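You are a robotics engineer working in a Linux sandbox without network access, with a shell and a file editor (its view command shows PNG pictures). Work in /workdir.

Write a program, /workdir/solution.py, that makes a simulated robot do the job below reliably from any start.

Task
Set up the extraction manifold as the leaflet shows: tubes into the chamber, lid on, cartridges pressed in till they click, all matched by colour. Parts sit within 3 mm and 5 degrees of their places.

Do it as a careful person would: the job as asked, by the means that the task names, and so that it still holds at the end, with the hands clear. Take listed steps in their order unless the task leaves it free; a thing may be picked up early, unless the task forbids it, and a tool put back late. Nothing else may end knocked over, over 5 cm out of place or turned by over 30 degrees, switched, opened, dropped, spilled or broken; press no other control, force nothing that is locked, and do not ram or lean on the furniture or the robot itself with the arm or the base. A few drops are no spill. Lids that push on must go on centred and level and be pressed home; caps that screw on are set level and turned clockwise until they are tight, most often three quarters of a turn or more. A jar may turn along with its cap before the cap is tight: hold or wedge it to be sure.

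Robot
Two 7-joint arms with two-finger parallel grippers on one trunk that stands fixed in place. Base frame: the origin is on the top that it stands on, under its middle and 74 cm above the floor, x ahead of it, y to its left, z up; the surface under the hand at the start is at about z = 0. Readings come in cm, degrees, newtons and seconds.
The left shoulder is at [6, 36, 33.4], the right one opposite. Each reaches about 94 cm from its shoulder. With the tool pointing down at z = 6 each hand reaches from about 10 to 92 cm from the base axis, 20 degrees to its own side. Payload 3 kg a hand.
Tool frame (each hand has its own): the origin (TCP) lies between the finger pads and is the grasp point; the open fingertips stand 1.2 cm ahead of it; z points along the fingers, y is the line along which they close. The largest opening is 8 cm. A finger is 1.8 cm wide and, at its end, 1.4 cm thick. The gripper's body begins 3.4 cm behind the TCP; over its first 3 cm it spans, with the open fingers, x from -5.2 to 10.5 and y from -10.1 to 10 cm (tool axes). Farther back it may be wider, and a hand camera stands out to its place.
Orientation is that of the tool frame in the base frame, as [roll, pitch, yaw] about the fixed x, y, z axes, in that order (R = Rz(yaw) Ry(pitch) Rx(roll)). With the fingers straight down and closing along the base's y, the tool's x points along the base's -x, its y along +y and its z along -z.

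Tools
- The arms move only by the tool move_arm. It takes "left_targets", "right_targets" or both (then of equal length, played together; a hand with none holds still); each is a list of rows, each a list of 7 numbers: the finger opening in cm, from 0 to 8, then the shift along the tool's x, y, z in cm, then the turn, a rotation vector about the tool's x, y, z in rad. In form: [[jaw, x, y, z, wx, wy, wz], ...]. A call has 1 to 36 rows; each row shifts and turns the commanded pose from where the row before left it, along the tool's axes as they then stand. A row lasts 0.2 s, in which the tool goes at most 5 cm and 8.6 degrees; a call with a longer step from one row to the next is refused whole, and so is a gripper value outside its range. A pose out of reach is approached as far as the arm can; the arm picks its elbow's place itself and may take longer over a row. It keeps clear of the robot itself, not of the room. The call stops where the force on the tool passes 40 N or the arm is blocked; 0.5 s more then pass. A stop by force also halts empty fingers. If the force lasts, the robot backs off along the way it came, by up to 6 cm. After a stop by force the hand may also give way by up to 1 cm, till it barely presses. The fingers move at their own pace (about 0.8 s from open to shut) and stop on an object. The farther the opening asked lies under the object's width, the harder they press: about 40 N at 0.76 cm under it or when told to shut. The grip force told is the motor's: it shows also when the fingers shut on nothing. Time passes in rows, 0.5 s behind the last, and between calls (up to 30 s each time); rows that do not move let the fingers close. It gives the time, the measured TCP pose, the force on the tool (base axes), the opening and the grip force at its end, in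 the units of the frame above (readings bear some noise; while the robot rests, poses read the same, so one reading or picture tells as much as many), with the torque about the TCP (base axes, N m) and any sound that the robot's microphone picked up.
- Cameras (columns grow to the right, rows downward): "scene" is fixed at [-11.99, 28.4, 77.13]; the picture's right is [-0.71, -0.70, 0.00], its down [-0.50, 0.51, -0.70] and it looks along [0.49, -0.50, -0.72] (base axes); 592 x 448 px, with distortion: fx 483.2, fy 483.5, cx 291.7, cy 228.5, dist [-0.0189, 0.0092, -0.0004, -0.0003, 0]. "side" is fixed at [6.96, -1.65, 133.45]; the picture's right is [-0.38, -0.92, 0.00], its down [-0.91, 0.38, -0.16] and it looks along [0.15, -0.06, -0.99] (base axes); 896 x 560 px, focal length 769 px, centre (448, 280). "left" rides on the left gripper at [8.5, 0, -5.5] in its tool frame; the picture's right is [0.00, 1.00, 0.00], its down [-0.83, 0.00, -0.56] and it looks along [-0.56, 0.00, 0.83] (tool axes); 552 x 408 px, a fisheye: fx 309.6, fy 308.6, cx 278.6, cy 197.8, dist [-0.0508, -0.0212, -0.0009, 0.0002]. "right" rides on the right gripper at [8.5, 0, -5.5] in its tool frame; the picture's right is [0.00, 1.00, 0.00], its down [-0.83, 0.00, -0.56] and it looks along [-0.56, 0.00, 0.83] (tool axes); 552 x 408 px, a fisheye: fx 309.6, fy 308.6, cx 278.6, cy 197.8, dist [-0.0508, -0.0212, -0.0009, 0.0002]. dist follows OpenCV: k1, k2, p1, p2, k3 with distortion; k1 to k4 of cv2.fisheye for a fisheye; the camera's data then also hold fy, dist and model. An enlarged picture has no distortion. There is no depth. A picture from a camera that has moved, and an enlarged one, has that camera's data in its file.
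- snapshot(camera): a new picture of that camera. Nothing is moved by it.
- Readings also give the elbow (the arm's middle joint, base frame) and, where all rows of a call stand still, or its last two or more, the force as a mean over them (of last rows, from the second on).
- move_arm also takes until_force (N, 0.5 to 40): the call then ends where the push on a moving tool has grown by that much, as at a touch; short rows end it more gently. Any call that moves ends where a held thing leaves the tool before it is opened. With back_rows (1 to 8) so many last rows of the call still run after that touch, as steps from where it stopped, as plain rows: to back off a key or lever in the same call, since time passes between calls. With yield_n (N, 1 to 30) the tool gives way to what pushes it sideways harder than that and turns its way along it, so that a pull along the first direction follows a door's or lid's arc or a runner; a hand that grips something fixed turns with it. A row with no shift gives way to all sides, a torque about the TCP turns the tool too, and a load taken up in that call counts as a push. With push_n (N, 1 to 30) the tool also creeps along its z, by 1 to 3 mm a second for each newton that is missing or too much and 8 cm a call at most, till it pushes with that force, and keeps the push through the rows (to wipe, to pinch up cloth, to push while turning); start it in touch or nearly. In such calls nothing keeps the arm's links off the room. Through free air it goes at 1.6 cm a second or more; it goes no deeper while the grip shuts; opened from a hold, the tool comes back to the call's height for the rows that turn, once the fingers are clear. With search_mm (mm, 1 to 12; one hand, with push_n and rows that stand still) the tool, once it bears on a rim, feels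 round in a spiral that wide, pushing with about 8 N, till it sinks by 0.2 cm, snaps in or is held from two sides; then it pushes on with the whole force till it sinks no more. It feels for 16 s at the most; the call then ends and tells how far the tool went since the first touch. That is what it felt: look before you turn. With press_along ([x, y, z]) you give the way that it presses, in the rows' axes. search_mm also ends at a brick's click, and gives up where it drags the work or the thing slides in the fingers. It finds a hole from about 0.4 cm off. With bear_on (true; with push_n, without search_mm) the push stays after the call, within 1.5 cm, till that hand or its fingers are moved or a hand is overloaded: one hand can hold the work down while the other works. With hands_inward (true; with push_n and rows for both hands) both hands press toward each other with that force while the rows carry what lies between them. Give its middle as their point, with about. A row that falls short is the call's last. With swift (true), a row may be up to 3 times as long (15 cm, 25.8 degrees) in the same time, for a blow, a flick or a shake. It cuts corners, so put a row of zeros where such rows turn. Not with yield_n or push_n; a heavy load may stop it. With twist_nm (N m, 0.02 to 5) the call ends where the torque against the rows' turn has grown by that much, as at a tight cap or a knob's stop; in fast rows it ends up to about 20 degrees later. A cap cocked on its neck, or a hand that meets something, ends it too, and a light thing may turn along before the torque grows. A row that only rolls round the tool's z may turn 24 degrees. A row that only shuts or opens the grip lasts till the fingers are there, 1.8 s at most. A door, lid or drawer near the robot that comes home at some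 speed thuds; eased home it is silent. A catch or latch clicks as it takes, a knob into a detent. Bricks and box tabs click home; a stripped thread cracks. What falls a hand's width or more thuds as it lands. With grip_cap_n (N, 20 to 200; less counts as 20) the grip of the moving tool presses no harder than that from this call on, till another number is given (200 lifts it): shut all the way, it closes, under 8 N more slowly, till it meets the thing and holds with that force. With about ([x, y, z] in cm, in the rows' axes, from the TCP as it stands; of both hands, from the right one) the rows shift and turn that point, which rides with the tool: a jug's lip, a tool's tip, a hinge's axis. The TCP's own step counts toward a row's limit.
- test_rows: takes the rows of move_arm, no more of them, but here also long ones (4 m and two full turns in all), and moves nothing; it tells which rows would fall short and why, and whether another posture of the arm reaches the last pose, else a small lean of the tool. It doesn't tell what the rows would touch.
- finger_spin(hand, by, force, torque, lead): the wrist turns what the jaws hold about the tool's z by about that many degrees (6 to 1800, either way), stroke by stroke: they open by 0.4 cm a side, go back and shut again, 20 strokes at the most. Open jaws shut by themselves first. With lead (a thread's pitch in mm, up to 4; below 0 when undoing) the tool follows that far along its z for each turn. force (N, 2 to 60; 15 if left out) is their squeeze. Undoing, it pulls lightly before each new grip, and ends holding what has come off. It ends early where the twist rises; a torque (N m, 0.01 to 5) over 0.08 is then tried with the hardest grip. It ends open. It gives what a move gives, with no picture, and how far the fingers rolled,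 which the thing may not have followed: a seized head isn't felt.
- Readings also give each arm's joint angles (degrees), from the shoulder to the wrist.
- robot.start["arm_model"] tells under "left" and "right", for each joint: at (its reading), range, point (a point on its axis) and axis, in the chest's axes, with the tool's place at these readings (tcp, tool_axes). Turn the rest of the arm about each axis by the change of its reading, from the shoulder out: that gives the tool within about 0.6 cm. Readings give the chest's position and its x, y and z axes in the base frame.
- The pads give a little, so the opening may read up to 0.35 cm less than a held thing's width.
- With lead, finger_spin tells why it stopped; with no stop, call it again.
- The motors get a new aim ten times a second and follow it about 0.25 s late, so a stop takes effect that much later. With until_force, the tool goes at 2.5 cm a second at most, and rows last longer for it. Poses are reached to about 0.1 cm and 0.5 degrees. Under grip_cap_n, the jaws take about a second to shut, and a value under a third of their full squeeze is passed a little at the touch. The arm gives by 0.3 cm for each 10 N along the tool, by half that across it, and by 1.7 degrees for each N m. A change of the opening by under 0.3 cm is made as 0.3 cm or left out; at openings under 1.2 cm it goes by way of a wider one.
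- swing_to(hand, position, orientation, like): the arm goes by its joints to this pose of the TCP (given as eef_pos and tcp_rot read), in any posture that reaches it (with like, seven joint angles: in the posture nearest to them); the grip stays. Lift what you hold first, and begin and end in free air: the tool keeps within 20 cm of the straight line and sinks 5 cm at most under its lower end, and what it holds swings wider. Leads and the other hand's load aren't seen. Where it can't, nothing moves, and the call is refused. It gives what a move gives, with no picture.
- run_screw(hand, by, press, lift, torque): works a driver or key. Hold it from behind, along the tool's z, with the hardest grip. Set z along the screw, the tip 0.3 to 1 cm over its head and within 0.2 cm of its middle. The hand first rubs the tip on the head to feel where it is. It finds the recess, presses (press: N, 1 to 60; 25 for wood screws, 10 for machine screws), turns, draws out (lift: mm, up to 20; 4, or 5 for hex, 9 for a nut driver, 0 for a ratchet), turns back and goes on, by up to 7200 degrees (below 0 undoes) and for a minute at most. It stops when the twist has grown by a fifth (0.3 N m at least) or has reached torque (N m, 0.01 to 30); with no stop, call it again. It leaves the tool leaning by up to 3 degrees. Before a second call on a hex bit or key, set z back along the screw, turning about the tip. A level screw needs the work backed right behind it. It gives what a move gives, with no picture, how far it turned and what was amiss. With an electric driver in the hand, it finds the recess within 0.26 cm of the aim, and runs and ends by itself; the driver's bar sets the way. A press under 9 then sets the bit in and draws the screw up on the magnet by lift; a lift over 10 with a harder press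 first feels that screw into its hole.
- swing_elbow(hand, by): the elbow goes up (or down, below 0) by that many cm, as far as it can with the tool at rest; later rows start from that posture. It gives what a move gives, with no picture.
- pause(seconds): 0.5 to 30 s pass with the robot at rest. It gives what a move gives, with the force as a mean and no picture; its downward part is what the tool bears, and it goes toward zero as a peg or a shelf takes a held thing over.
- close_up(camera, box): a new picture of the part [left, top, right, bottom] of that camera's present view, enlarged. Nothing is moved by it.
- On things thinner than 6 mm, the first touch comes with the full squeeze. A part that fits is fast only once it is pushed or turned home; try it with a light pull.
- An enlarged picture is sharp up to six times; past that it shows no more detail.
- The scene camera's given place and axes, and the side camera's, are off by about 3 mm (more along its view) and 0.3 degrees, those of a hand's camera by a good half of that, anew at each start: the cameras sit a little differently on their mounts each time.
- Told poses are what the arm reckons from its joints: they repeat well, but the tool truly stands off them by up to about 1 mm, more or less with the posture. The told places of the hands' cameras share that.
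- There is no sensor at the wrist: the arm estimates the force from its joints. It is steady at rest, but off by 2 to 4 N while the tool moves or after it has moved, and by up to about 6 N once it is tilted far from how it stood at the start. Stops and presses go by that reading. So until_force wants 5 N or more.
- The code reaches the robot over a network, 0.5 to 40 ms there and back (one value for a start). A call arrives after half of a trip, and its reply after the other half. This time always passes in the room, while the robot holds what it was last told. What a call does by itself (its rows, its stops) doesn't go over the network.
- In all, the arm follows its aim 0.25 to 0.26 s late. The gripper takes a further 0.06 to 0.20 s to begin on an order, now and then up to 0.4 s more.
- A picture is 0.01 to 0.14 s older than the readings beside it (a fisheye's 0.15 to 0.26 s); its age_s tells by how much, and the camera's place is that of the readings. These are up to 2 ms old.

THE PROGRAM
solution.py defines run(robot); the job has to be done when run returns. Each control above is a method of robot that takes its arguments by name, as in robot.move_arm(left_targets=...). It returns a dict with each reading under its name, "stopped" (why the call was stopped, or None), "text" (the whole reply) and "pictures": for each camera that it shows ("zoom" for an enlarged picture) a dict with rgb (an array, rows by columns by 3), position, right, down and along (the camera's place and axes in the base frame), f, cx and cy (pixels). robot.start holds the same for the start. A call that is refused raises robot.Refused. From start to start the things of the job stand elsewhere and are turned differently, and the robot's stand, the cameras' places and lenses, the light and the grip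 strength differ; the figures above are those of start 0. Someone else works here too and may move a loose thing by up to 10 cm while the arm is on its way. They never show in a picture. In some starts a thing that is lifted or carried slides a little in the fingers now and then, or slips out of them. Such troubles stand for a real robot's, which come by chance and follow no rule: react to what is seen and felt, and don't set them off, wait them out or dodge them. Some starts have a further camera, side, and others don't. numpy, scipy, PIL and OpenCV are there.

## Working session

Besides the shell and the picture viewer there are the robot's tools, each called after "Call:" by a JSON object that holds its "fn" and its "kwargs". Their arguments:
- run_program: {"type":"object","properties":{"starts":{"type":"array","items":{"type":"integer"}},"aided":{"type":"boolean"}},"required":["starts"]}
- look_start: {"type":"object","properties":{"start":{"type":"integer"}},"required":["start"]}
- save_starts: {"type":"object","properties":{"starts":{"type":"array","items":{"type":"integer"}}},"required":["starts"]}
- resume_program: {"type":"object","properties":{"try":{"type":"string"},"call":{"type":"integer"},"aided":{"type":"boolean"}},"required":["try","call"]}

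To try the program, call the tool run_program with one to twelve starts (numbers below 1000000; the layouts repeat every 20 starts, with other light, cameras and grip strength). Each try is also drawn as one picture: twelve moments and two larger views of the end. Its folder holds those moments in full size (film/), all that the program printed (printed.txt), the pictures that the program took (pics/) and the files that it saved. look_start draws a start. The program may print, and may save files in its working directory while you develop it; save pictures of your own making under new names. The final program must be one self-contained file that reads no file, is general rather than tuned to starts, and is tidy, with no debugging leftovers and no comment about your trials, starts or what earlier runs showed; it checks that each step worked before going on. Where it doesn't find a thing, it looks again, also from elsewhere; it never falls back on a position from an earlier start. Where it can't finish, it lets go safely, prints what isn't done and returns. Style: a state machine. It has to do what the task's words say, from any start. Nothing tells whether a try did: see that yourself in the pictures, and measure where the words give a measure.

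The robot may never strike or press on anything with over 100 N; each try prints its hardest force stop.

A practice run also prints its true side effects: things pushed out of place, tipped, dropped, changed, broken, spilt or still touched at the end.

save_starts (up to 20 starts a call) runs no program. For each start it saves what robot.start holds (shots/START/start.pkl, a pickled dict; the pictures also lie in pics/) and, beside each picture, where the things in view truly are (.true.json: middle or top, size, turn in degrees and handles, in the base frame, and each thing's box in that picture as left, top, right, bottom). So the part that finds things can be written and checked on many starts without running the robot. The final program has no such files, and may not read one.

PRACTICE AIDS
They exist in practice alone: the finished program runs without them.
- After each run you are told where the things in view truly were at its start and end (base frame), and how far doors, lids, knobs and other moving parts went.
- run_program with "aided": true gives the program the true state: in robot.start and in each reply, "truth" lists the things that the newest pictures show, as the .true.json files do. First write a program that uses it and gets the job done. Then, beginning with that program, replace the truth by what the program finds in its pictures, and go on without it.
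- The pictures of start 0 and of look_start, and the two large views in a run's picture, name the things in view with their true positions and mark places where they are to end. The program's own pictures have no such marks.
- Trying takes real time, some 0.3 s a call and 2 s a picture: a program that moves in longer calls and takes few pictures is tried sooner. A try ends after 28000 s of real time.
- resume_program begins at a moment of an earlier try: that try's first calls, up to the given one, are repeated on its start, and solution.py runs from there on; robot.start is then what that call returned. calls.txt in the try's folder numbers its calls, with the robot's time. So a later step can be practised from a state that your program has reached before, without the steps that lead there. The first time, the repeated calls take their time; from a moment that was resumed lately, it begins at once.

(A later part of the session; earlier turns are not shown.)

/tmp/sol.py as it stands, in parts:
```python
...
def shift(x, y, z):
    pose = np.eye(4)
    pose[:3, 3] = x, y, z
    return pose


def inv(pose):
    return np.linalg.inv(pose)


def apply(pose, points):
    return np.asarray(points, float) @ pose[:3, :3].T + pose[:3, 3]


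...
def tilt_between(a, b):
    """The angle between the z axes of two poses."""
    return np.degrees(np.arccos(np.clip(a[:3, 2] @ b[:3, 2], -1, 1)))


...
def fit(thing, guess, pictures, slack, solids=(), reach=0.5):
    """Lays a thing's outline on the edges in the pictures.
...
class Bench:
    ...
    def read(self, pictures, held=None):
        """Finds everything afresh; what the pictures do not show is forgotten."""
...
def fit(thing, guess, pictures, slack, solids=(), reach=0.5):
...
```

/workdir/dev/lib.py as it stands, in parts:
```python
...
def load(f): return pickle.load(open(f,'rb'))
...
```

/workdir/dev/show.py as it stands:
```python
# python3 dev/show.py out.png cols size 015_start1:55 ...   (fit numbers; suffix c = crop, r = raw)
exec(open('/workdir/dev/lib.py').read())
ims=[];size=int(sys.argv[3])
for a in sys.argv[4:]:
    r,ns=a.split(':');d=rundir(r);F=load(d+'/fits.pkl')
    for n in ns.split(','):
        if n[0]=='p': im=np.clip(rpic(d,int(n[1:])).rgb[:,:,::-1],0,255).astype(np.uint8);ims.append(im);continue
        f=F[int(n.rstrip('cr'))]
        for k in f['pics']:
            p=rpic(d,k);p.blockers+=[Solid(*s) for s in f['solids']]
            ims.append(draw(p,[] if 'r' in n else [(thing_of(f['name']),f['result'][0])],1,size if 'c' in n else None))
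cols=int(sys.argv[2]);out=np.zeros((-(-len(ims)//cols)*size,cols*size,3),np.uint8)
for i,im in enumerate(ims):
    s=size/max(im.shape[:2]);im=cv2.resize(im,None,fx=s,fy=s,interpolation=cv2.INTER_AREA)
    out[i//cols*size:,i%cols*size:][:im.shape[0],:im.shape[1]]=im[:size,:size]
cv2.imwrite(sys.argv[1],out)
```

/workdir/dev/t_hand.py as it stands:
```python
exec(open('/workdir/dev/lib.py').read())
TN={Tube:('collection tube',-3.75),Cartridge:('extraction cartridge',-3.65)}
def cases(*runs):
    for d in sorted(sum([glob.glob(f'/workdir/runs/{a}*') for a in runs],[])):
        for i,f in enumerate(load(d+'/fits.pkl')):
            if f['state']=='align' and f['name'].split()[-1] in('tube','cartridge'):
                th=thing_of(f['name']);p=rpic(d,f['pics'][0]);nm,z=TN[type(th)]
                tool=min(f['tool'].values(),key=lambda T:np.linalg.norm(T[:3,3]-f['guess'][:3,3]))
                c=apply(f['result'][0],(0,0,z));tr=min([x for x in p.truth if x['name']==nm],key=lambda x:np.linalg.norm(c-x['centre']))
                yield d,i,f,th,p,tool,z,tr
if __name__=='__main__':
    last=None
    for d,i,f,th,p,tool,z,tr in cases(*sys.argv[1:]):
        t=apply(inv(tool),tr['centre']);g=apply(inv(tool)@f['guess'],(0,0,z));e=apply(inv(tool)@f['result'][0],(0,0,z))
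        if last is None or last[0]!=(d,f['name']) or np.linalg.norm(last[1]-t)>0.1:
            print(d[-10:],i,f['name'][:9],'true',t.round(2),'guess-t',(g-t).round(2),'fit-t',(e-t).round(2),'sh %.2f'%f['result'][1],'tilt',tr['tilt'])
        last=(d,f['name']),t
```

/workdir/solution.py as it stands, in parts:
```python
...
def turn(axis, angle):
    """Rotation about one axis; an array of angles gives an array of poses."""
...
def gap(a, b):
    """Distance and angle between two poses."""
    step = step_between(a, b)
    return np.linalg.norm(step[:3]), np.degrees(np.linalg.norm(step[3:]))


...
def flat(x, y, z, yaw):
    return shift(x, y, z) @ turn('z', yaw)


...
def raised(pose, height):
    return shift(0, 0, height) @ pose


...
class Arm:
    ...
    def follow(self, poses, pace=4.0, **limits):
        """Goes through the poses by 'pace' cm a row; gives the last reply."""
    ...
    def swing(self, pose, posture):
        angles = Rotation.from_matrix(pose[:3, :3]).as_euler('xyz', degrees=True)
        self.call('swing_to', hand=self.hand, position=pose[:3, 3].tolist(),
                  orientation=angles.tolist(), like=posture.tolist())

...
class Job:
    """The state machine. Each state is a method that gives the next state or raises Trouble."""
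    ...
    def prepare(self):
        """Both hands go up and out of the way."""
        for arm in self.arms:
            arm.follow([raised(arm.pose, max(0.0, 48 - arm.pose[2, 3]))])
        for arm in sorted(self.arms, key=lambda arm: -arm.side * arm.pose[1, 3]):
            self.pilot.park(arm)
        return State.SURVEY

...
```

```bash
cd /workdir && sed -n 308,362p runs/019_start0/log.txt | grep -v "^  fit" | cut -c1-330; sed -n 420,432p runs/019_start5/log.txt | cut -c1-300; ls runs/019_start0 | grep -v pkl; grep -n "test_rows" runs/019_start0/calls.txt | cut -c1-200 | head -3
```

```text
   #209 t350 l  n7 {'until_force': 9} [ 37.19 -28.74   6.96] F [-0.3, 2.7, -1.2] w 3.2   
   #210 t351 l  n1 {'grip_cap_n': 20} [ 37.2  -28.75   6.98] F [0.3, 2.1, -0.5] w 1.47   
   #211 t352 l  n1 {'grip_cap_n': 200} [ 37.2  -28.75   6.98] F [0.2, 2.1, -0.6] w 1.47   
   #212 t354 l  n6  [ 37.18 -28.75  10.05] F [-1.5, 0.5, -2.3] w 1.44   
   #213 t356 l  n7  [ 37.19 -28.75  20.42] F [-1.5, 2.4, -0.6] w 1.44   
== CHOOSE blue cartridge #213 real 360
== ALIGN blue cartridge #213 real 360
   #214 t358 l  n6  [ 39.17 -14.64  21.67] F [-2.0, 2.4, -0.9] w 1.44   
!! TROUBLE align the left hand does not get where it is needed
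== RECOVER blue cartridge #216 real 365
   #217 t367 l  n36  [57.64 29.32 49.27] F [-0.6, 3.1, -2.0] w 1.44 q[18,-11,-8,108,-6,77,-69]  
   #218 t372 l  n24  [40.74 52.26 64.03] F [-0.4, 2.0, -0.1] w 1.44 q[-7,-31,-11,105,-7,96,7]  
== CHOOSE blue cartridge #218 real 379
== ALIGN blue cartridge #218 real 379
   #219 t380 l  n32  [ 39.36 -14.97  21.85] F [-0.4, 0.0, -0.8] w 1.44 q[30,20,28,113,-10,49,107]  
  POSTURE want [ 56.  17.   0. 113.   2.  49.  99.] got [ 30.  20.  28. 113. -10.  49. 107.] [39.13 -14.87 21.62|z -0.023 -0.022 -1.00|yaw -136.0] off 0.3/0
   #222 t383 l  n7 {'until_force': 9} [ 39.14 -14.88  18.97] F [-2.0, 1.2, -2.1] w 1.44   
   #225 t385 l  n2 {'until_force': 9} [ 39.   -14.8   18.92] F [0.4, -0.2, 0.1] w 1.44   
   #228 t387 l  n2 {'until_force': 9} [ 39.13 -14.85  18.97] F [2.6, 1.6, -1.2] w 1.44   
== INSERT blue cartridge #230 real 404
  height 1.35
   #231 t391 l  n24 {'until_force': 6} [ 39.17 -14.9   18.58] F [-0.3, 1.0, -0.3] w 1.44  stopped in row 10 (left hand): the force on the tool changed by as much as was asked; the commanded pose now l 
  height 0.97
   #232 t397 l  n3 {'push_n': 20, 'search_mm': 3.5, 'press_along': [-0.02617694830787316, -0.003489455256164607, 0.9996512347210413]} [ 38.89 -15.19  18.06] F [-1.2, 4.1, 1.8] w 1.44  stopped in row 3 (left hand): it sank and bears again, or is held from two sides; the commanded pose is now th 
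  height 0.45
  height 0.45
   #233 t402 l  n28 {'until_force': 27} [ 38.9  -15.22  17.64] F [-0.7, 3.8, 0.0] w 1.44  stopped in row 25 (left hand): the force on the tool changed by as much as was asked; the commanded pose now l snap
   #234 t403 l  n1  [ 38.89 -15.21  17.63] F [-0.8, 3.5, -1.3] w 2.85   
   #235 t405 l  n7 {'until_force': 9} [ 38.83 -15.17  21.12] F [-1.3, 1.9, -1.9] w 2.85   
  pick blue cartridge right tilt 0 depth 1.4 open 3.2 regrip False [36.49 -9.36 6.87|z -0.004 -0.001 -1.00|yaw 135.0]
== FETCH blue cartridge #276 real 497
   #277 t467 r  n2  [36.45 -9.33 22.24] F [-0.3, -1.1, 3.7] w 3.17   
  POSTURE want [ 38. -15.   4. 153.   2.  42.  85.] got [ -7. -22.  50. 152.  24.  46.  68.] [36.50 -9.36 22.26|z -0.004 -0.001 -1.00|yaw 135.0] off 0.1/0
   #278 t473 r  n24 {'until_force': 9} [36.47 -9.43 10.45] F [-0.7, 0.5, 3.0] w 3.17   
  fit121 blue cartridge p[280] share 0.87 hits 81 moved 0.07/0.1 [36.50 -9.29 8.29|z 0.004 -0.001 1.00|yaw -0.0] ERR [-0.02  0.02 -0.06] tilt 0.3/0
  fit122 blue cartridge p[273, 276, 280] share 0.78 hits 203 moved 0.08/0.1 [36.51 -9.36 8.26|z 0.004 0.000 1.00|yaw -0.0] ERR [-0.01 -0.06 -0.09] tilt 0.3/0
   #281 t476 r  n8 {'until_force': 9} [36.49 -9.38  6.83] F [0.7, 1.0, 0.9] w 3.17   
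   #282 t477 r  n1 {'grip_cap_n': 20} [36.52 -9.37  6.87] F [0.7, 0.6, -0.9] w 1.55  stopped in row 1 (right hand): the force on the tool passed its limit at 40 N (the readings are from after the 
   #283 t478 r  n1 {'grip_cap_n': 200} [36.52 -9.37  6.86] F [0.8, 0.5, -0.7] w 1.52   
   #284 t480 r  n5  [36.49 -9.38  9.81] F [1.3, 0.8, 0.1] w 1.52   
   #285 t482 r  n12  [36.52 -9.43 27.07] F [1.3, 0.6, 0.4] w 1.52 q[-4,-28,45,149,24,54,68]  
== CHOOSE blue cartridge #285 real 508
calls.txt
film
film.png
log.txt
pics
printed.txt
solution.py
42:42 84.9 s test_rows
54:54 98.3 s test_rows
76:76 140.1 s test_rows
```

```bash
cd /workdir && cat > dev/exp_text.py <<'EOF'


def run(robot):
    job = Job(robot); job.prepare()
    arm = job.arms[1]
    print(arm.kinematics.low, arm.kinematics.high)
    for p, yaw, q in (((39.65, 1.48, 26.9), -47.6, [12, -8, 34, 136, 6, 50, -186]),):
        T = flat(*p, yaw) @ turn('x', 180)
        arm.swing(raised(T, 15), np.array(q, float)); arm.follow([T])
        print(arm.joints)
        for d, n in ((9.4, 4), (9.4, 19), (4, 2), (1, 1)):
            r = robot.test_rows(left_targets=[[8, 0, 0, d / n, 0, 0, 0]] * n)
            print(d, n, r['text'][:500])
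        r = robot.test_rows(left_targets=[[0.0, 0, 0, 1, 0, 0, 0]] * 9); print(r['text'][:500])
        arm.follow([raised(T, -9.4)], 0.5); print(arm.joints, gap(arm.pose, raised(T, -9.4)))
        arm.follow([raised(T, 10)])
EOF
cat src/*.py dev/hooks.py dev/exp_text.py > solution.py; sed -n 440,450p runs/019_start0/log.txt | grep -v "^  fit" | cut -c1-250;  sed -n 472,483p runs/019_start8/log.txt | grep -v "^  fit" | cut -c1-250; grep -n "" runs/019_start8/calls.txt | sed -n 372,385p | cut -c1-200
```

```text
== CHOOSE yellow cartridge #293 real 512
== ALIGN yellow cartridge #293 real 512
   #294 t522 l  n10  [ 31.   -14.5   26.91] F [-0.4, 0.6, -2.4] w 1.57 q[33,3,31,128,-7,40,-157]  
  POSTURE want [  61.    3.    3.  127.   -5.   40. -158.] got [  33.    3.   31.  128.   -7.   40. -157.] [31.07 -14.59 26.96|z 0.117 -0.123 -0.99|yaw -45.6] off 0.1/0
!! TROUBLE align the left hand does not get where it is needed
== RECOVER yellow cartridge #296 real 516
   #321 t570 l  n12  [ 35.08 -22.21  26.94] F [-0.5, -1.3, -1.4] w 1.44 q[18,32,54,98,-28,64,-159]  
== CHOOSE yellow cartridge #321 real 573
== ALIGN yellow cartridge #321 real 573
   #322 t573 l  n9  [35.65  2.6  26.83] F [-0.3, -2.7, -0.5] w 1.44 q[0,-18,48,142,18,52,-192]  
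  POSTURE want [  45.  -12.    3.  143.    1.   50. -180.] got [  -0.  -18.   48.  142.   18.   52. -192.] [35.77 2.62 26.85|z -0.002 -0.000 -1.00|yaw -47.5] off 0.1/0
!! TROUBLE align the left hand does not get where it is needed
== RECOVER yellow cartridge #324 real 577
372:372 632.9 s close_up
373:373 635.1 s move_arm
374:374 636.8 s move_arm
375:375 637.5 s move_arm
376:376 639.2 s move_arm
377:377 642.1 s move_arm
378:378 645.9 s move_arm
379:379 646.9 s pause
380:380 646.9 s close_up
381:381 647.1 s test_rows
382:382 654.2 s move_arm
383:383 660.8 s move_arm
384:384 661.8 s pause
385:385 661.9 s close_up
```

Call:
{"fn": "run_program", "kwargs": {"starts": [8], "aided": true}}

```text
start 8: the program ran to its end; ended at 21 s after 13 calls; force stops 0; side effects: none; picture: runs/020_start8/film.png
truly, at the start (base frame, cm): manifold chamber middle [32.2, 3.8, 4.8], turned 162.0 degrees; collection tube middle [34.4, 29.9, 4.6], turned -116.0 degrees; collection tube middle [32.5, 25.9, 4.6], turned -116.0 degrees; collection tube middle [30.6, 22.0, 4.6], turned -116.0 degrees; collection tube middle [28.7, 18.0, 4.6], turned -116.0 degrees; manifold lid middle [28.1, -20.5, 2.6], turned -86.0 degrees; extraction cartridge middle [34.4, -13.4, 4.7], turned -86.0 degrees; extraction cartridge middle [34.7, -17.8, 4.7], turned -86.0 degrees; extraction cartridge middle [35.0, -22.2, 4.7], turned -86.0 degrees; extraction cartridge middle [35.4, -26.6, 4.7], turned -86.0 degrees; manifold leaflet middle [58.0, -2.3, 13.3], turned -97.0 degrees; cartridge holder middle [29.7, -20.4, 1.0], turned -86.0 degrees; lens wipe box middle [64.0, -46.0, 3.5], turned -97.0 degrees; label tape roll middle [64.0, 54.0, 1.0], turned -90.0 degrees
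truly, at the end (base frame, cm): manifold chamber middle [32.2, 3.8, 4.8], turned 162.0 degrees; collection tube middle [34.4, 29.9, 4.6], turned -116.0 degrees; collection tube middle [32.5, 25.9, 4.6], turned -116.0 degrees; collection tube middle [30.6, 22.0, 4.6], turned -116.0 degrees; collection tube middle [28.7, 18.0, 4.6], turned -116.0 degrees; manifold lid middle [28.1, -20.5, 2.6], turned -86.0 degrees; extraction cartridge middle [34.4, -13.4, 4.7], turned -86.0 degrees; extraction cartridge middle [34.7, -17.8, 4.7], turned -86.0 degrees; extraction cartridge middle [35.0, -22.2, 4.7], turned -86.0 degrees; extraction cartridge middle [35.4, -26.6, 4.7], turned -86.0 degrees; manifold leaflet middle [58.0, -2.3, 13.3], turned -97.0 degrees; collection tube holder middle [31.5, 24.0, 1.7], turned -116.0 degrees; cartridge holder middle [29.7, -20.4, 1.0], turned -86.0 degrees
[-164.  -99. -164.    6. -164.  -33. -209.] [164.  99. 164. 174. 164. 179. 119.]
[  31.6   -6.9   14.   136.3    2.3   50.3 -183.9]
9.4 4 every row is in reach
9.4 19 every row is in reach
4 2 every row is in reach
1 1 every row is in reach
every row is in reach
[  31.4    3.8   14.3  140.5   -1.4   35.8 -180.6] (np.float64(0.11180339887498997), np.float64(0.31622772989363557))
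```

```bash
cd /workdir && export OMP_NUM_THREADS=1 && cat > dev/t_loose.py <<'EOF'
exec(open('/workdir/dev/t_hand.py').read().split("if __name__")[0])
seen=set()
for d,i,f,th,p,tool,z,tr in cases(*sys.argv[1:]):
    if (d,f['pics'][0]) in seen: continue
    seen.add((d,f['pics'][0]))
    if isinstance(th,Tube) and len(seen)%3: continue
    g=f['guess'];t=apply(inv(tool),tr['centre'])
    fits=[fit(th,tool@shift(x,0,s)@inv(tool)@g,[p],(0.4,0.04,0.3,0.6,4,1),reach=0.45) for x in(0,-.7,.7) for s in(0,.5,1.)]
    b=max(fits,key=lambda r:r[1]);e=apply(inv(tool)@b[0],(0,0,z))
    print(d[-7:],f['pics'],f['name'][:9],'true',t.round(2),'loose-t',(e-t).round(2),'sh',' '.join('%.2f'%r[1] for r in fits),'tilt %.1f/%d'%(tilt_between(b[0],np.eye(4)),tr['tilt']))
EOF
python3 dev/t_loose.py 019_start8 019_start0 019_start5 015_start8 | cut -c1-150; sed -n 326,356p runs/019_start0/log.txt | grep -E "lid|#|share 0.[789]" | cut -c1-200
```

```text
_start8 [58] yellow tu true [-0.06 -0.03  3.28] loose-t [ 0.13  0.02 -0.05] sh 0.89 0.88 0.33 0.88 0.85 0.85 0.50 0.43 0.32 tilt 0.5/1
_start8 [117] red tube true [-0.03 -0.03  3.32] loose-t [-0.31  0.04  0.4 ] sh 0.79 0.79 0.46 0.79 0.81 0.78 0.79 0.28 0.16 tilt 1.8/1
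_start8 [129] red tube true [-0.03 -0.03  3.29] loose-t [ 0.16  0.04 -0.06] sh 0.78 0.78 0.47 0.57 0.77 0.77 0.79 0.40 0.15 tilt 0.6/1
_start8 [162] blue tube true [-0.11  0.06  3.37] loose-t [ 0.18 -0.02 -0.02] sh 0.62 0.63 0.36 0.52 0.59 0.44 0.41 0.41 0.27 tilt 2.8/1
_start8 [189] blue tube true [0.06 0.04 3.48] loose-t [ 0.16 -0.02 -0.14] sh 0.79 0.79 0.48 0.79 0.79 0.74 0.81 0.36 0.23 tilt 1.7/2
_start8 [201] blue tube true [ 0.13 -0.02  3.44] loose-t [ 0.08  0.03 -0.01] sh 0.63 0.63 0.39 0.38 0.58 0.60 0.43 0.34 0.30 tilt 0.7/0
_start8 [239] blue tube true [0.19 0.02 4.15] loose-t [ 0.12 -0.02 -0.07] sh 0.43 0.76 0.77 0.43 0.39 0.75 0.52 0.60 0.45 tilt 0.7/1
_start8 [263] blue tube true [0.25 0.06 4.2 ] loose-t [ 0.04 -0.05  0.02] sh 0.67 0.69 0.42 0.42 0.72 0.68 0.34 0.28 0.26 tilt 1.8/2
_start8 [301] blue tube true [ 0.2  -0.02  4.56] loose-t [ 0.12  0.04 -0.04] sh 0.86 0.86 0.47 0.33 0.87 0.84 0.80 0.45 0.22 tilt 0.1/0
_start8 [369] green car true [0.42 0.03 2.13] loose-t [-0.1  -0.02  0.05] sh 0.59 0.58 0.29 0.39 0.53 0.59 0.59 0.25 0.15 tilt 1.4/0
_start0 [52] yellow tu true [-0.04  0.05  3.39] loose-t [ 0.13 -0.03 -0.19] sh 0.89 0.88 0.44 0.88 0.77 0.73 0.88 0.38 0.24 tilt 1.6/1
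_start0 [87] green tub true [-0.69 -0.    3.27] loose-t [ 0.18  0.01 -0.11] sh 0.78 0.51 0.43 0.39 0.74 0.74 0.50 0.33 0.25 tilt 0.7/1
_start0 [147] red tube true [-0.17  0.07  3.34] loose-t [ 0.23 -0.06 -0.14] sh 0.82 0.82 0.43 0.82 0.66 0.59 0.54 0.43 0.26 tilt 1.7/1
_start0 [216] blue cart true [-0.21 -0.05  2.36] loose-t [-0.04  0.05 -0.08] sh 0.83 0.42 0.31 0.82 0.83 0.38 0.40 0.27 0.19 tilt 1.2/2
_start0 [221] blue cart true [-0.19 -0.03  2.27] loose-t [-0.08  0.03  0.01] sh 0.79 0.39 0.27 0.80 0.79 0.45 0.79 0.25 0.23 tilt 2.6/4
_start0 [224] blue cart true [-0.27  0.    2.28] loose-t [ 0.1  -0.   -0.04] sh 0.83 0.39 0.34 0.81 0.79 0.36 0.85 0.28 0.28 tilt 0.9/3
_start0 [227] blue cart true [-0.22  0.03  2.34] loose-t [ 0.04 -0.03 -0.11] sh 0.84 0.43 0.39 0.82 0.81 0.48 0.84 0.34 0.33 tilt 1.9/4
_start0 [230] blue cart true [-0.29 -0.02  2.35] loose-t [ 0.06  0.02 -0.09] sh 0.88 0.37 0.36 0.87 0.84 0.47 0.87 0.31 0.30 tilt 1.9/3
_start0 [263] green car true [-0.2   0.05  2.15] loose-t [ 0.08 -0.04  0.04] sh 0.76 0.74 0.33 0.74 0.75 0.34 0.74 0.20 0.22 tilt 0.5/0
_start0 [266] green car true [-0.17  0.05  2.26] loose-t [-0.03 -0.04 -0.04] sh 0.76 0.73 0.41 0.72 0.72 0.36 0.73 0.30 0.27 tilt 0.3/1
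_start0 [296] yellow ca true [-0.46 -0.05  2.22] loose-t [ 0.08  0.05 -0.07] sh 0.78 0.78 0.30 0.78 0.67 0.68 0.80 0.19 0.19 tilt 2.1/0
_start0 [302] yellow ca true [-0.52  0.06  2.27] loose-t [ 0.09 -0.05 -0.09] sh 0.75 0.74 0.31 0.75 0.74 0.58 0.77 0.18 0.22 tilt 0.5/1
_start0 [305] yellow ca true [-0.44 -0.    2.24] loose-t [-0.02  0.01 -0.02] sh 0.77 0.77 0.35 0.77 0.76 0.60 0.79 0.25 0.20 tilt 0.3/1
_start0 [308] yellow ca true [-0.42  0.01  2.3 ] loose-t [-0.04  0.   -0.09] sh 0.78 0.77 0.39 0.76 0.76 0.52 0.80 0.23 0.24 tilt 0.4/1
_start0 [311] yellow ca true [-0.5   0.04  2.3 ] loose-t [ 0.07 -0.03 -0.1 ] sh 0.76 0.76 0.39 0.75 0.75 0.62 0.78 0.21 0.23 tilt 0.6/1
_start0 [402] red cartr true [-0.08  0.04  2.21] loose-t [-0.06 -0.03  0.  ] sh 0.74 0.74 0.32 0.74 0.73 0.56 0.74 0.18 0.20 tilt 1.1/0
_start0 [405] red cartr true [-0.06  0.01  2.18] loose-t [-0.09 -0.01  0.04] sh 0.80 0.82 0.35 0.83 0.81 0.59 0.80 0.24 0.26 tilt 0.3/1
_start5 [59] yellow tu true [-0.11  0.05  3.3 ] loose-t [ 0.19 -0.01  0.05] sh 0.88 0.89 0.51 0.89 0.85 0.85 0.54 0.38 0.32 tilt 0.5/1
_start5 [93] green tub true [-0.18 -0.01  3.32] loose-t [0.13 0.04 0.04] sh 0.77 0.77 0.52 0.77 0.72 0.65 0.51 0.43 0.39 tilt 0.5/0
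_start5 [153] red tube true [-0.09  0.06  3.15] loose-t [ 0.12 -0.04  0.04] sh 0.77 0.44 0.51 0.81 0.76 0.50 0.37 0.28 0.20 tilt 0.9/1
_start5 [216] yellow ca true [ 0.01 -0.02  2.25] loose-t [-0.09  0.03  0.07] sh 0.78 0.79 0.23 0.79 0.79 0.61 0.77 0.23 0.23 tilt 1.0/1
_start5 [219] yellow ca true [-0.08  0.05  2.23] loose-t [-0.07 -0.05  0.1 ] sh 0.88 0.87 0.36 0.87 0.86 0.66 0.87 0.28 0.28 tilt 0.6/1
_start5 [222] yellow ca true [-0.11 -0.02  2.3 ] loose-t [0.01 0.02 0.  ] sh 0.86 0.85 0.36 0.84 0.84 0.64 0.87 0.25 0.26 tilt 0.3/1
_start5 [251] green car true [ 0.06 -0.01  2.27] loose-t [-0.13  0.01 -0.01] sh 0.84 0.84 0.30 0.85 0.84 0.65 0.84 0.33 0.27 tilt 0.8/0
_start5 [254] green car true [0.05 0.01 2.24] loose-t [-0.13  0.    0.04] sh 0.82 0.83 0.33 0.83 0.82 0.62 0.82 0.24 0.26 tilt 0.8/1
_start5 [257] green car true [0.06 0.03 2.19] loose-t [-0.13 -0.03  0.07] sh 0.85 0.85 0.35 0.84 0.84 0.68 0.84 0.17 0.23 tilt 0.4/1
_start5 [288] blue cart true [-0.01  0.04  2.16] loose-t [ 0.1  -0.03 -0.01] sh 0.83 0.60 0.37 0.82 0.82 0.25 0.83 0.36 0.24 tilt 0.3/0
_start5 [291] blue cart true [ 0.02 -0.04  2.13] loose-t [-0.09  0.05  0.09] sh 0.73 0.75 0.34 0.75 0.74 0.32 0.74 0.19 0.23 tilt 0.3/1
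_start5 [337] red cartr true [ 0.12 -0.01  2.2 ] loose-t [-0.16  0.01 -0.02] sh 0.80 0.80 0.25 0.80 0.79 0.63 0.82 0.22 0.27 tilt 0.6/1
_start5 [341] red cartr true [ 0.05 -0.05  2.22] loose-t [-0.02  0.06 -0.06] sh 0.82 0.81 0.42 0.80 0.82 0.57 0.83 0.26 0.26 tilt 0.3/1
_start5 [344] red cartr true [ 0.03 -0.02  2.22] loose-t [-0.04  0.03 -0.06] sh 0.79 0.78 0.34 0.77 0.78 0.55 0.79 0.34 0.24 tilt 0.5/1
_start5 [347] red cartr true [ 0.06 -0.04  2.22] loose-t [-0.12  0.05 -0.01] sh 0.81 0.81 0.42 0.81 0.82 0.56 0.81 0.25 0.25 tilt 0.3/1
_start8 [56] yellow tu true [ 0.02 -0.02  3.38] loose-t [-0.38  0.03  0.46] sh 0.81 0.81 0.42 0.81 0.83 0.83 0.53 0.42 0.35 tilt 3.3/0
_start8 [90] red tube true [-0.04 -0.05  3.35] loose-t [ 0.09  0.03 -0.13] sh 0.81 0.81 0.54 0.81 0.79 0.78 0.84 0.40 0.37 tilt 0.5/0
_start8 [125] blue tube true [-0.09  0.08  3.39] loose-t [ 0.09 -0.08 -0.12] sh 0.67 0.62 0.40 0.62 0.47 0.43 0.63 0.37 0.32 tilt 3.8/3
_start8 [260] blue cart true [-0.01  0.01  2.95] loose-t [-0.04 -0.02 -0.07] sh 0.28 0.80 0.80 0.24 0.79 0.79 0.82 0.81 0.22 tilt 1.6/0
_start8 [263] blue cart true [-0.05 -0.02  2.92] loose-t [ 0.06  0.02 -0.03] sh 0.34 0.79 0.79 0.30 0.46 0.76 0.59 0.79 0.33 tilt 0.4/1
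_start8 [291] green car true [-0.02 -0.01  2.93] loose-t [ 0.02  0.01 -0.06] sh 0.37 0.79 0.79 0.30 0.45 0.79 0.80 0.80 0.60 tilt 2.0/0
_start8 [294] green car true [ 0.05 -0.04  2.94] loose-t [-0.09  0.04 -0.02] sh 0.31 0.75 0.76 0.30 0.42 0.75 0.75 0.75 0.25 tilt 0.0/1
_start8 [324] yellow ca true [-0.04  0.03  2.12] loose-t [-0.03 -0.02  0.05] sh 0.78 0.79 0.28 0.78 0.79 0.50 0.78 0.23 0.23 tilt 0.6/0
_start8 [329] yellow ca true [-0.02  0.06  2.14] loose-t [-0.1  -0.04  0.03] sh 0.89 0.87 0.26 0.86 0.85 0.62 0.90 0.21 0.23 tilt 0.4/1
_start8 [332] yellow ca true [-0.01 -0.02  2.15] loose-t [-0.19  0.02  0.08] sh 0.85 0.85 0.39 0.85 0.87 0.60 0.84 0.24 0.26 tilt 0.4/1
_start8 [362] red cartr true [-0.08 -0.01  2.3 ] loose-t [-0.11  0.01  0.03] sh 0.79 0.79 0.26 0.79 0.78 0.78 0.79 0.24 0.22 tilt 0.8/0
_start8 [366] red cartr true [0.9  0.03 2.84] loose-t [-0.12  0.    0.07] sh 0.50 0.47 0.89 0.32 0.34 0.47 0.43 0.90 0.90 tilt 0.7/1
_start8 [369] red cartr true [0.85 0.04 2.85] loose-t [-0.07 -0.01  0.07] sh 0.44 0.47 0.84 0.33 0.33 0.33 0.45 0.85 0.85 tilt 3.9/3
_start8 [372] red cartr true [ 0.86 -0.04  2.89] loose-t [-0.07  0.07  0.03] sh 0.43 0.49 0.85 0.33 0.35 0.47 0.41 0.86 0.86 tilt 3.8/3
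== CHOOSE blue cartridge #218 real 379
== ALIGN blue cartridge #218 real 379
   #219 t380 l  n32  [ 39.36 -14.97  21.85] F [-0.4, 0.0, -0.8] w 1.44 q[30,20,28,113,-10,49,107]  
  fit92 blue cartridge p[221] share 0.77 hits 59 moved 0.10/1.2 [39.43 -14.89 23.39|z 0.006 0.014 1.00|yaw 43.9] ERR [-0.1  -0.05  0.14] tilt 0.9/4
  fit93 blue cartridge p[221] share 0.74 hits 57 moved 0.44/1.8 [39.43 -14.89 23.33|z -0.001 0.008 1.00|yaw 43.9] ERR [-0.07 -0.02  0.08] tilt 0.4/4
  fit96 lid p[221] share 0.99 hits 130 moved 0.06/0.0 [33.12 -14.68 9.02|z 0.000 0.000 1.00|yaw -1.1] ERR [-0.08 -0.08  0.02] tilt 0.0/0
   #222 t383 l  n7 {'until_force': 9} [ 39.14 -14.88  18.97] F [-2.0, 1.2, -2.1] w 1.44   
  fit97 blue cartridge p[224] share 0.80 hits 61 moved 0.04/2.0 [39.16 -14.85 20.43|z -0.010 -0.013 1.00|yaw 43.9] ERR [-0.1  -0.1   0.08] tilt 1.0/3
  fit98 blue cartridge p[224] share 0.78 hits 60 moved 0.44/1.9 [39.17 -14.84 20.42|z -0.010 -0.013 1.00|yaw 43.9] ERR [-0.1  -0.09  0.07] tilt 0.9/3
  fit101 lid p[224] share 0.98 hits 118 moved 0.04/0.1 [33.15 -14.69 9.02|z -0.000 -0.000 1.00|yaw -1.1] ERR [-0.05 -0.09  0.02] tilt 0.0/0
   #225 t385 l  n2 {'until_force': 9} [ 39.   -14.8   18.92] F [0.4, -0.2, 0.1] w 1.44   
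  fit102 blue cartridge p[227] share 0.77 hits 59 moved 0.07/1.4 [39.05 -14.75 20.42|z 0.003 0.013 1.00|yaw 43.9] ERR [-0.06 -0.1   0.17] tilt 0.8/4
  fit103 blue cartridge p[227] share 0.76 hits 59 moved 0.44/1.6 [39.06 -14.75 20.40|z 0.001 0.010 1.00|yaw 43.9] ERR [-0.05 -0.08  0.15] tilt 0.6/4
  fit106 lid p[227] share 0.99 hits 118 moved 0.03/0.0 [33.13 -14.70 9.02|z -0.000 -0.000 1.00|yaw -1.1] ERR [-0.07 -0.1   0.02] tilt 0.0/0
   #228 t387 l  n2 {'until_force': 9} [ 39.13 -14.85  18.97] F [2.6, 1.6, -1.2] w 1.44   
  fit107 blue cartridge p[230] share 0.81 hits 63 moved 0.06/1.5 [39.17 -14.81 20.43|z 0.002 -0.002 1.00|yaw 43.9] ERR [-0.14 -0.11  0.18] tilt 0.2/3
  fit108 blue cartridge p[230] share 0.81 hits 62 moved 0.45/1.6 [39.17 -14.81 20.41|z 0.001 -0.003 1.00|yaw 43.9] ERR [-0.13 -0.1   0.16] tilt 0.2/3
  fit111 lid p[230] share 0.99 hits 118 moved 0.03/0.0 [33.13 -14.68 9.02|z -0.000 -0.000 1.00|yaw -1.1] ERR [-0.08 -0.08  0.02] tilt 0.0/0
== INSERT blue cartridge #230 real 404
   #231 t391 l  n24 {'until_force': 6} [ 39.17 -14.9   18.58] F [-0.3, 1.0, -0.3] w 1.44  stopped in row 10 (left hand): the force on the tool changed by as much as was asked; the commanded pose now l
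```

```bash
cd /workdir && export OMP_NUM_THREADS=1 && python3 dev/show.py /tmp/a.png 2 700 019_start0:107c,107cr,117c 019_start8:157c
```

```text
(no output)
```

View /tmp/a.png

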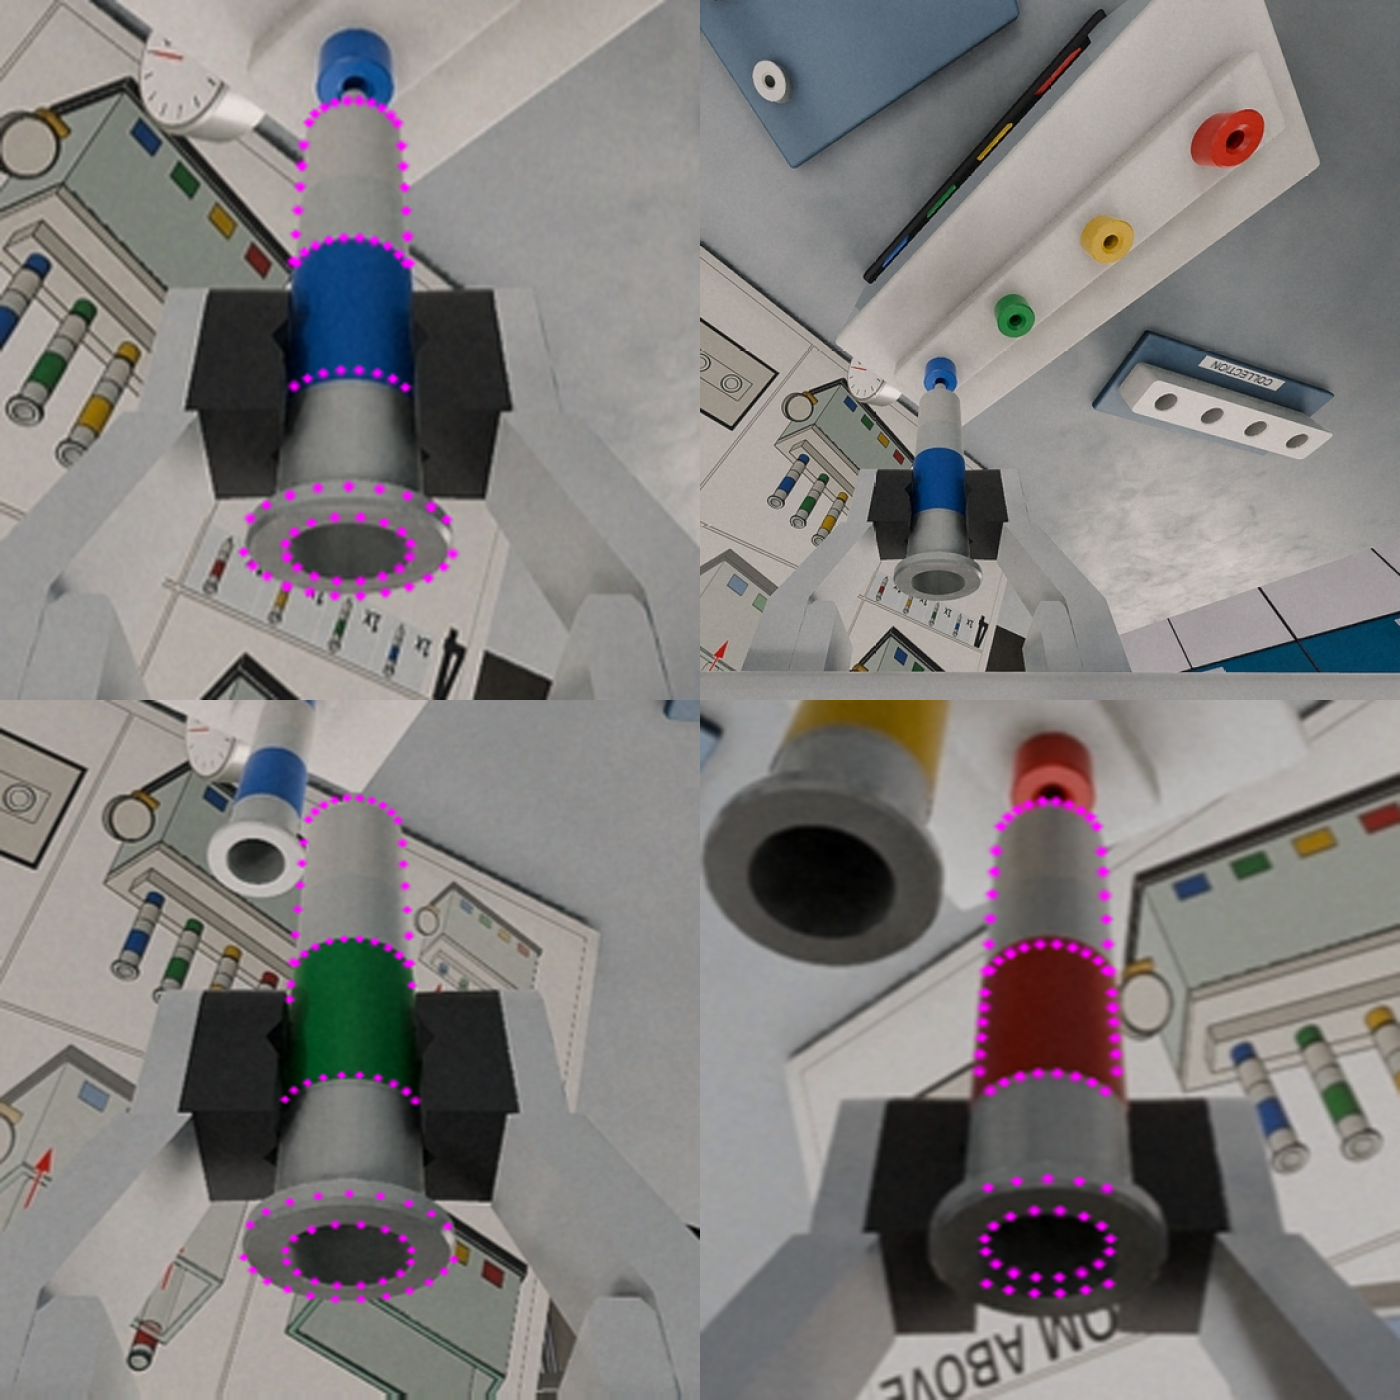

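```bash
cd /workdir && export OMP_NUM_THREADS=1 && cat > dev/t_tilt.py <<'EOF'
exec(open('/workdir/dev/t_hand.py').read().split("if __name__")[0])
seen=set()
def desc(tool,pose):
    h=inv(tool)@pose; ax=h[:3,2]; g=h[:3,3]-ax*h[2,3]/ax[2]; tip=apply(h,(0,0,-7.3))
    return 'x0 %+.2f zm %+.2f tilt %+.1f tipx %+.2f'%(g[0],h[2,3],np.degrees(np.arctan2(-ax[0],-ax[2])),tip[0])
for d,i,f,th,p,tool,z,tr in cases(*sys.argv[1:]):
    if (d,f['pics'][0]) in seen or isinstance(th,Tube): continue
    seen.add((d,f['pics'][0]))
    g=f['guess'];t=apply(inv(tool),tr['centre'])
    out=[]
    for slack in((0.05,0.04,0.25,0.6,3,1),(0.6,0.04,0.5,0.6,10,1)):
        fits=[fit(th,tool@shift(x,0,s)@inv(tool)@g,[p],slack,reach=0.45) for x in((0,.7) if slack[0]>.1 else (0,)) for s in(0,.6)]
        b=max(fits,key=lambda r:r[1]);b=fit(th,b[0],[p],slack,reach=0.2) if slack[0]>.1 else b
        out.append(desc(tool,b[0])+' sh %.2f w%.1f'%(b[1],tilt_between(b[0],np.eye(4))))
    print(d[-2:],f['pics'][0],f['name'][:3],'|',out[0],'|',out[1],'| true',t[[0,2]].round(2),tr['tilt'])
EOF
python3 dev/t_tilt.py 019_start0 019_start5 019_start8 015_start1; python3 - <<'EOF'
import pickle
print(pickle.load(open('/workdir/runs/019_start0/p230.pkl','rb'))['data']['truth'][-3:])
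EOF
```

```text
t1 301 blu | x0 -0.09 zm -1.45 tilt -10.3 tipx -1.14 sh 0.68 w0.7 | x0 -0.14 zm -1.42 tilt -10.1 tipx -1.16 sh 0.66 w0.9 | true [-0.42  2.1 ] 2
t1 304 blu | x0 -0.13 zm -1.43 tilt -10.0 tipx -1.14 sh 0.77 w0.4 | x0 -0.13 zm -1.43 tilt -9.9 tipx -1.14 sh 0.77 w0.4 | true [-0.32  2.15] 1
t1 307 blu | x0 -0.13 zm -1.43 tilt -9.9 tipx -1.14 sh 0.80 w0.2 | x0 -0.14 zm -1.42 tilt -9.9 tipx -1.14 sh 0.80 w0.2 | true [-0.44  2.18] 1
t1 337 gre | x0 +0.01 zm -1.43 tilt -11.2 tipx -1.13 sh 0.78 w1.0 | x0 -0.04 zm -1.40 tilt -10.9 tipx -1.15 sh 0.77 w0.8 | true [-0.35  2.15] 0
t1 340 gre | x0 +0.05 zm -1.43 tilt -11.6 tipx -1.12 sh 0.80 w0.9 | x0 -0.02 zm -1.41 tilt -11.0 tipx -1.13 sh 0.77 w0.3 | true [-0.43  2.23] 1
t1 371 yel | x0 -0.12 zm -1.16 tilt +11.0 tipx +1.05 sh 0.75 w1.2 | x0 +0.13 zm -1.35 tilt +8.4 tipx +1.00 sh 0.78 w1.4 | true [0.44 2.48] 0
t1 374 yel | x0 +0.14 zm -1.34 tilt +10.6 tipx +1.24 sh 0.72 w0.8 | x0 -0.15 zm -1.12 tilt +13.2 tipx +1.26 sh 0.74 w3.3 | true [0.35 2.4 ] 1
t1 377 yel | x0 +0.07 zm -1.29 tilt +11.2 tipx +1.23 sh 0.75 w0.1 | x0 -0.21 zm -1.08 tilt +13.2 tipx +1.21 sh 0.76 w2.1 | true [0.39 2.45] 1
t1 405 red | x0 -0.06 zm -1.35 tilt -11.1 tipx -1.20 sh 0.81 w1.5 | x0 -0.16 zm -1.30 tilt -10.5 tipx -1.24 sh 0.81 w1.0 | true [-0.52  2.29] 0
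t1 408 red | x0 -0.16 zm -1.30 tilt -10.4 tipx -1.24 sh 0.77 w0.4 | x0 -0.17 zm -1.30 tilt -10.4 tipx -1.25 sh 0.76 w0.4 | true [-0.45  2.33] 1
t0 216 blu | x0 -0.05 zm -1.45 tilt -1.8 tipx -0.23 sh 0.77 w1.3 | x0 -0.29 zm -1.36 tilt +0.6 tipx -0.22 sh 0.84 w1.4 | true [-0.21  2.36] 2
t0 221 blu | x0 -0.04 zm -1.51 tilt -1.2 tipx -0.16 sh 0.77 w0.9 | x0 -0.27 zm -1.38 tilt +0.4 tipx -0.23 sh 0.81 w2.4 | true [-0.19  2.27] 4
t0 224 blu | x0 -0.05 zm -1.45 tilt -1.9 tipx -0.25 sh 0.78 w1.0 | x0 -0.26 zm -1.37 tilt +0.5 tipx -0.20 sh 0.81 w1.5 | true [-0.27  2.28] 3
t0 227 blu | x0 -0.05 zm -1.46 tilt -1.6 tipx -0.21 sh 0.76 w0.5 | x0 -0.26 zm -1.38 tilt +0.4 tipx -0.21 sh 0.83 w2.5 | true [-0.22  2.34] 4
t0 230 blu | x0 -0.05 zm -1.46 tilt -1.6 tipx -0.21 sh 0.82 w0.2 | x0 -0.26 zm -1.38 tilt +0.5 tipx -0.21 sh 0.87 w2.0 | true [-0.29  2.35] 3
t0 263 gre | x0 -0.07 zm -1.47 tilt -0.7 tipx -0.14 sh 0.73 w0.7 | x0 -0.11 zm -1.46 tilt -0.3 tipx -0.14 sh 0.75 w0.5 | true [-0.2   2.15] 0
t0 266 gre | x0 -0.08 zm -1.47 tilt -0.8 tipx -0.16 sh 0.75 w0.4 | x0 -0.17 zm -1.43 tilt -0.6 tipx -0.24 sh 0.73 w0.3 | true [-0.17  2.26] 1
t0 296 yel | x0 -0.03 zm -1.37 tilt -11.1 tipx -1.17 sh 0.79 w1.4 | x0 -0.04 zm -1.36 tilt -11.1 tipx -1.17 sh 0.79 w1.3 | true [-0.46  2.22] 0
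t0 302 yel | x0 -0.03 zm -1.37 tilt -11.2 tipx -1.18 sh 0.76 w0.2 | x0 -0.04 zm -1.36 tilt -11.1 tipx -1.19 sh 0.76 w0.2 | true [-0.52  2.27] 1
t0 305 yel | x0 -0.04 zm -1.36 tilt -11.1 tipx -1.18 sh 0.78 w0.2 | x0 -0.08 zm -1.34 tilt -10.9 tipx -1.20 sh 0.77 w0.2 | true [-0.44  2.24] 1
t0 308 yel | x0 -0.04 zm -1.36 tilt -11.2 tipx -1.18 sh 0.79 w0.4 | x0 -0.07 zm -1.35 tilt -11.0 tipx -1.20 sh 0.78 w0.5 | true [-0.42  2.3 ] 1
t0 311 yel | x0 -0.03 zm -1.36 tilt -11.2 tipx -1.19 sh 0.77 w0.3 | x0 -0.06 zm -1.35 tilt -11.1 tipx -1.20 sh 0.76 w0.1 | true [-0.5  2.3] 1
t0 402 red | x0 -0.04 zm -1.47 tilt -1.6 tipx -0.20 sh 0.77 w1.5 | x0 -0.02 zm -1.47 tilt +0.4 tipx +0.02 sh 0.76 w0.5 | true [-0.08  2.21] 0
t0 405 red | x0 -0.03 zm -1.47 tilt -1.6 tipx -0.19 sh 0.83 w0.2 | x0 -0.08 zm -1.44 tilt -1.3 tipx -0.22 sh 0.80 w0.2 | true [-0.06  2.18] 1
t5 216 yel | x0 -0.04 zm -1.35 tilt -0.4 tipx -0.08 sh 0.78 w1.2 | x0 -0.03 zm -1.35 tilt -0.4 tipx -0.08 sh 0.78 w1.2 | true [0.01 2.25] 1
t5 219 yel | x0 -0.06 zm -1.35 tilt -1.4 tipx -0.20 sh 0.87 w0.8 | x0 -0.10 zm -1.32 tilt -1.2 tipx -0.22 sh 0.88 w0.6 | true [-0.08  2.23] 1
t5 222 yel | x0 -0.05 zm -1.35 tilt -1.3 tipx -0.18 sh 0.85 w0.3 | x0 -0.09 zm -1.33 tilt -1.2 tipx -0.21 sh 0.85 w0.3 | true [-0.11  2.3 ] 1
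t5 251 gre | x0 -0.00 zm -1.42 tilt -1.0 tipx -0.11 sh 0.85 w1.1 | x0 -0.01 zm -1.41 tilt -1.0 tipx -0.11 sh 0.85 w1.0 | true [0.06 2.27] 0
t5 254 gre | x0 -0.00 zm -1.41 tilt -0.8 tipx -0.08 sh 0.82 w0.4 | x0 -0.04 zm -1.39 tilt -0.6 tipx -0.10 sh 0.82 w0.6 | true [0.05 2.24] 1
t5 257 gre | x0 -0.01 zm -1.41 tilt -0.8 tipx -0.09 sh 0.84 w0.3 | x0 -0.04 zm -1.39 tilt -0.6 tipx -0.11 sh 0.85 w0.3 | true [0.06 2.19] 1
t5 288 blu | x0 -0.02 zm -1.45 tilt -0.6 tipx -0.09 sh 0.84 w1.0 | x0 -0.05 zm -1.44 tilt -0.5 tipx -0.11 sh 0.83 w0.8 | true [-0.01  2.16] 0
t5 291 blu | x0 -0.02 zm -1.45 tilt -0.7 tipx -0.09 sh 0.74 w0.5 | x0 -0.04 zm -1.44 tilt -0.6 tipx -0.10 sh 0.74 w0.4 | true [0.02 2.13] 1
t5 337 red | x0 -0.04 zm -1.46 tilt -0.4 tipx -0.08 sh 0.81 w0.5 | x0 -0.08 zm -1.45 tilt -0.1 tipx -0.09 sh 0.80 w0.4 | true [0.12 2.2 ] 1
t5 341 red | x0 -0.02 zm -1.47 tilt +0.2 tipx +0.00 sh 0.82 w0.5 | x0 -0.01 zm -1.47 tilt +0.2 tipx +0.01 sh 0.82 w0.5 | true [0.05 2.22] 1
t5 344 red | x0 -0.04 zm -1.46 tilt -0.1 tipx -0.05 sh 0.79 w0.2 | x0 -0.04 zm -1.46 tilt -0.1 tipx -0.05 sh 0.79 w0.2 | true [0.03 2.22] 1
t5 347 red | x0 -0.02 zm -1.47 tilt +0.1 tipx -0.01 sh 0.81 w0.1 | x0 -0.01 zm -1.48 tilt +0.0 tipx -0.00 sh 0.81 w0.1 | true [0.06 2.22] 1
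t8 260 blu | x0 -0.03 zm -0.74 tilt -1.1 tipx -0.16 sh 0.82 w1.4 | x0 -0.08 zm -0.71 tilt -0.9 tipx -0.18 sh 0.80 w1.2 | true [-0.01  2.95] 0
t8 263 blu | x0 +0.01 zm -0.75 tilt -0.1 tipx -0.01 sh 0.79 w0.7 | x0 +0.02 zm -0.76 tilt -0.3 tipx -0.01 sh 0.79 w0.5 | true [-0.05  2.92] 1
t8 291 gre | x0 -0.01 zm -0.73 tilt -0.9 tipx -0.12 sh 0.79 w1.5 | x0 -0.02 zm -0.72 tilt -0.9 tipx -0.13 sh 0.80 w1.5 | true [-0.02  2.93] 0
t8 294 gre | x0 -0.00 zm -0.73 tilt -0.7 tipx -0.08 sh 0.76 w0.1 | x0 +0.02 zm -0.74 tilt -1.1 tipx -0.11 sh 0.75 w0.3 | true [0.05 2.94] 1
t8 324 yel | x0 -0.03 zm -1.49 tilt -0.6 tipx -0.09 sh 0.78 w0.8 | x0 -0.04 zm -1.49 tilt -0.5 tipx -0.09 sh 0.78 w0.7 | true [-0.04  2.12] 0
t8 329 yel | x0 -0.07 zm -1.48 tilt -1.1 tipx -0.19 sh 0.90 w0.5 | x0 -0.12 zm -1.46 tilt -0.9 tipx -0.21 sh 0.89 w0.4 | true [-0.02  2.14] 1
t8 332 yel | x0 -0.08 zm -1.48 tilt -1.4 tipx -0.22 sh 0.87 w0.7 | x0 -0.12 zm -1.45 tilt -1.2 tipx -0.24 sh 0.84 w0.4 | true [-0.01  2.15] 1
t8 362 red | x0 -0.07 zm -1.36 tilt -1.5 tipx -0.22 sh 0.80 w1.2 | x0 -0.13 zm -1.33 tilt -1.2 tipx -0.25 sh 0.78 w0.9 | true [-0.08  2.3 ] 0
t8 366 red | x0 +0.04 zm -0.41 tilt +5.2 tipx +0.66 sh 0.47 w6.5 | x0 +0.81 zm -0.74 tilt -0.6 tipx +0.74 sh 0.90 w0.7 | true [0.9  2.84] 1
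t8 369 red | x0 +0.06 zm -0.52 tilt +5.6 tipx +0.72 sh 0.42 w2.3 | x0 +0.81 zm -0.74 tilt -0.6 tipx +0.74 sh 0.85 w3.9 | true [0.85 2.85] 3
t8 372 red | x0 +0.07 zm -0.56 tilt +5.6 tipx +0.73 sh 0.45 w2.3 | x0 +0.82 zm -0.74 tilt -0.5 tipx +0.76 sh 0.86 w3.8 | true [0.86 2.89] 3
[{'name': 'manifold leaflet', 'centre': [58.9, -12.5, 13.3], 'size': [42.0, 19.3, 26.5], 'yaw': -93.0, 'tilt': 0, 'foot_top_z': [0.0, 26.5]}, {'name': 'cartridge holder', 'centre': [30.2, -33.2, 1.0], 'size': [20.0, 14.4, 1.9], 'yaw': -109.0, 'tilt': 0, 'foot_top_z': [0.0, 1.9]}, {'name': 'collection tube holder', 'centre': [30.3, 9.6, 1.7], 'size': [19.0, 8.0, 3.4], 'yaw': -65.0, 'tilt': 0, 'foot_top_z': [0.0, 3.4]}]
```

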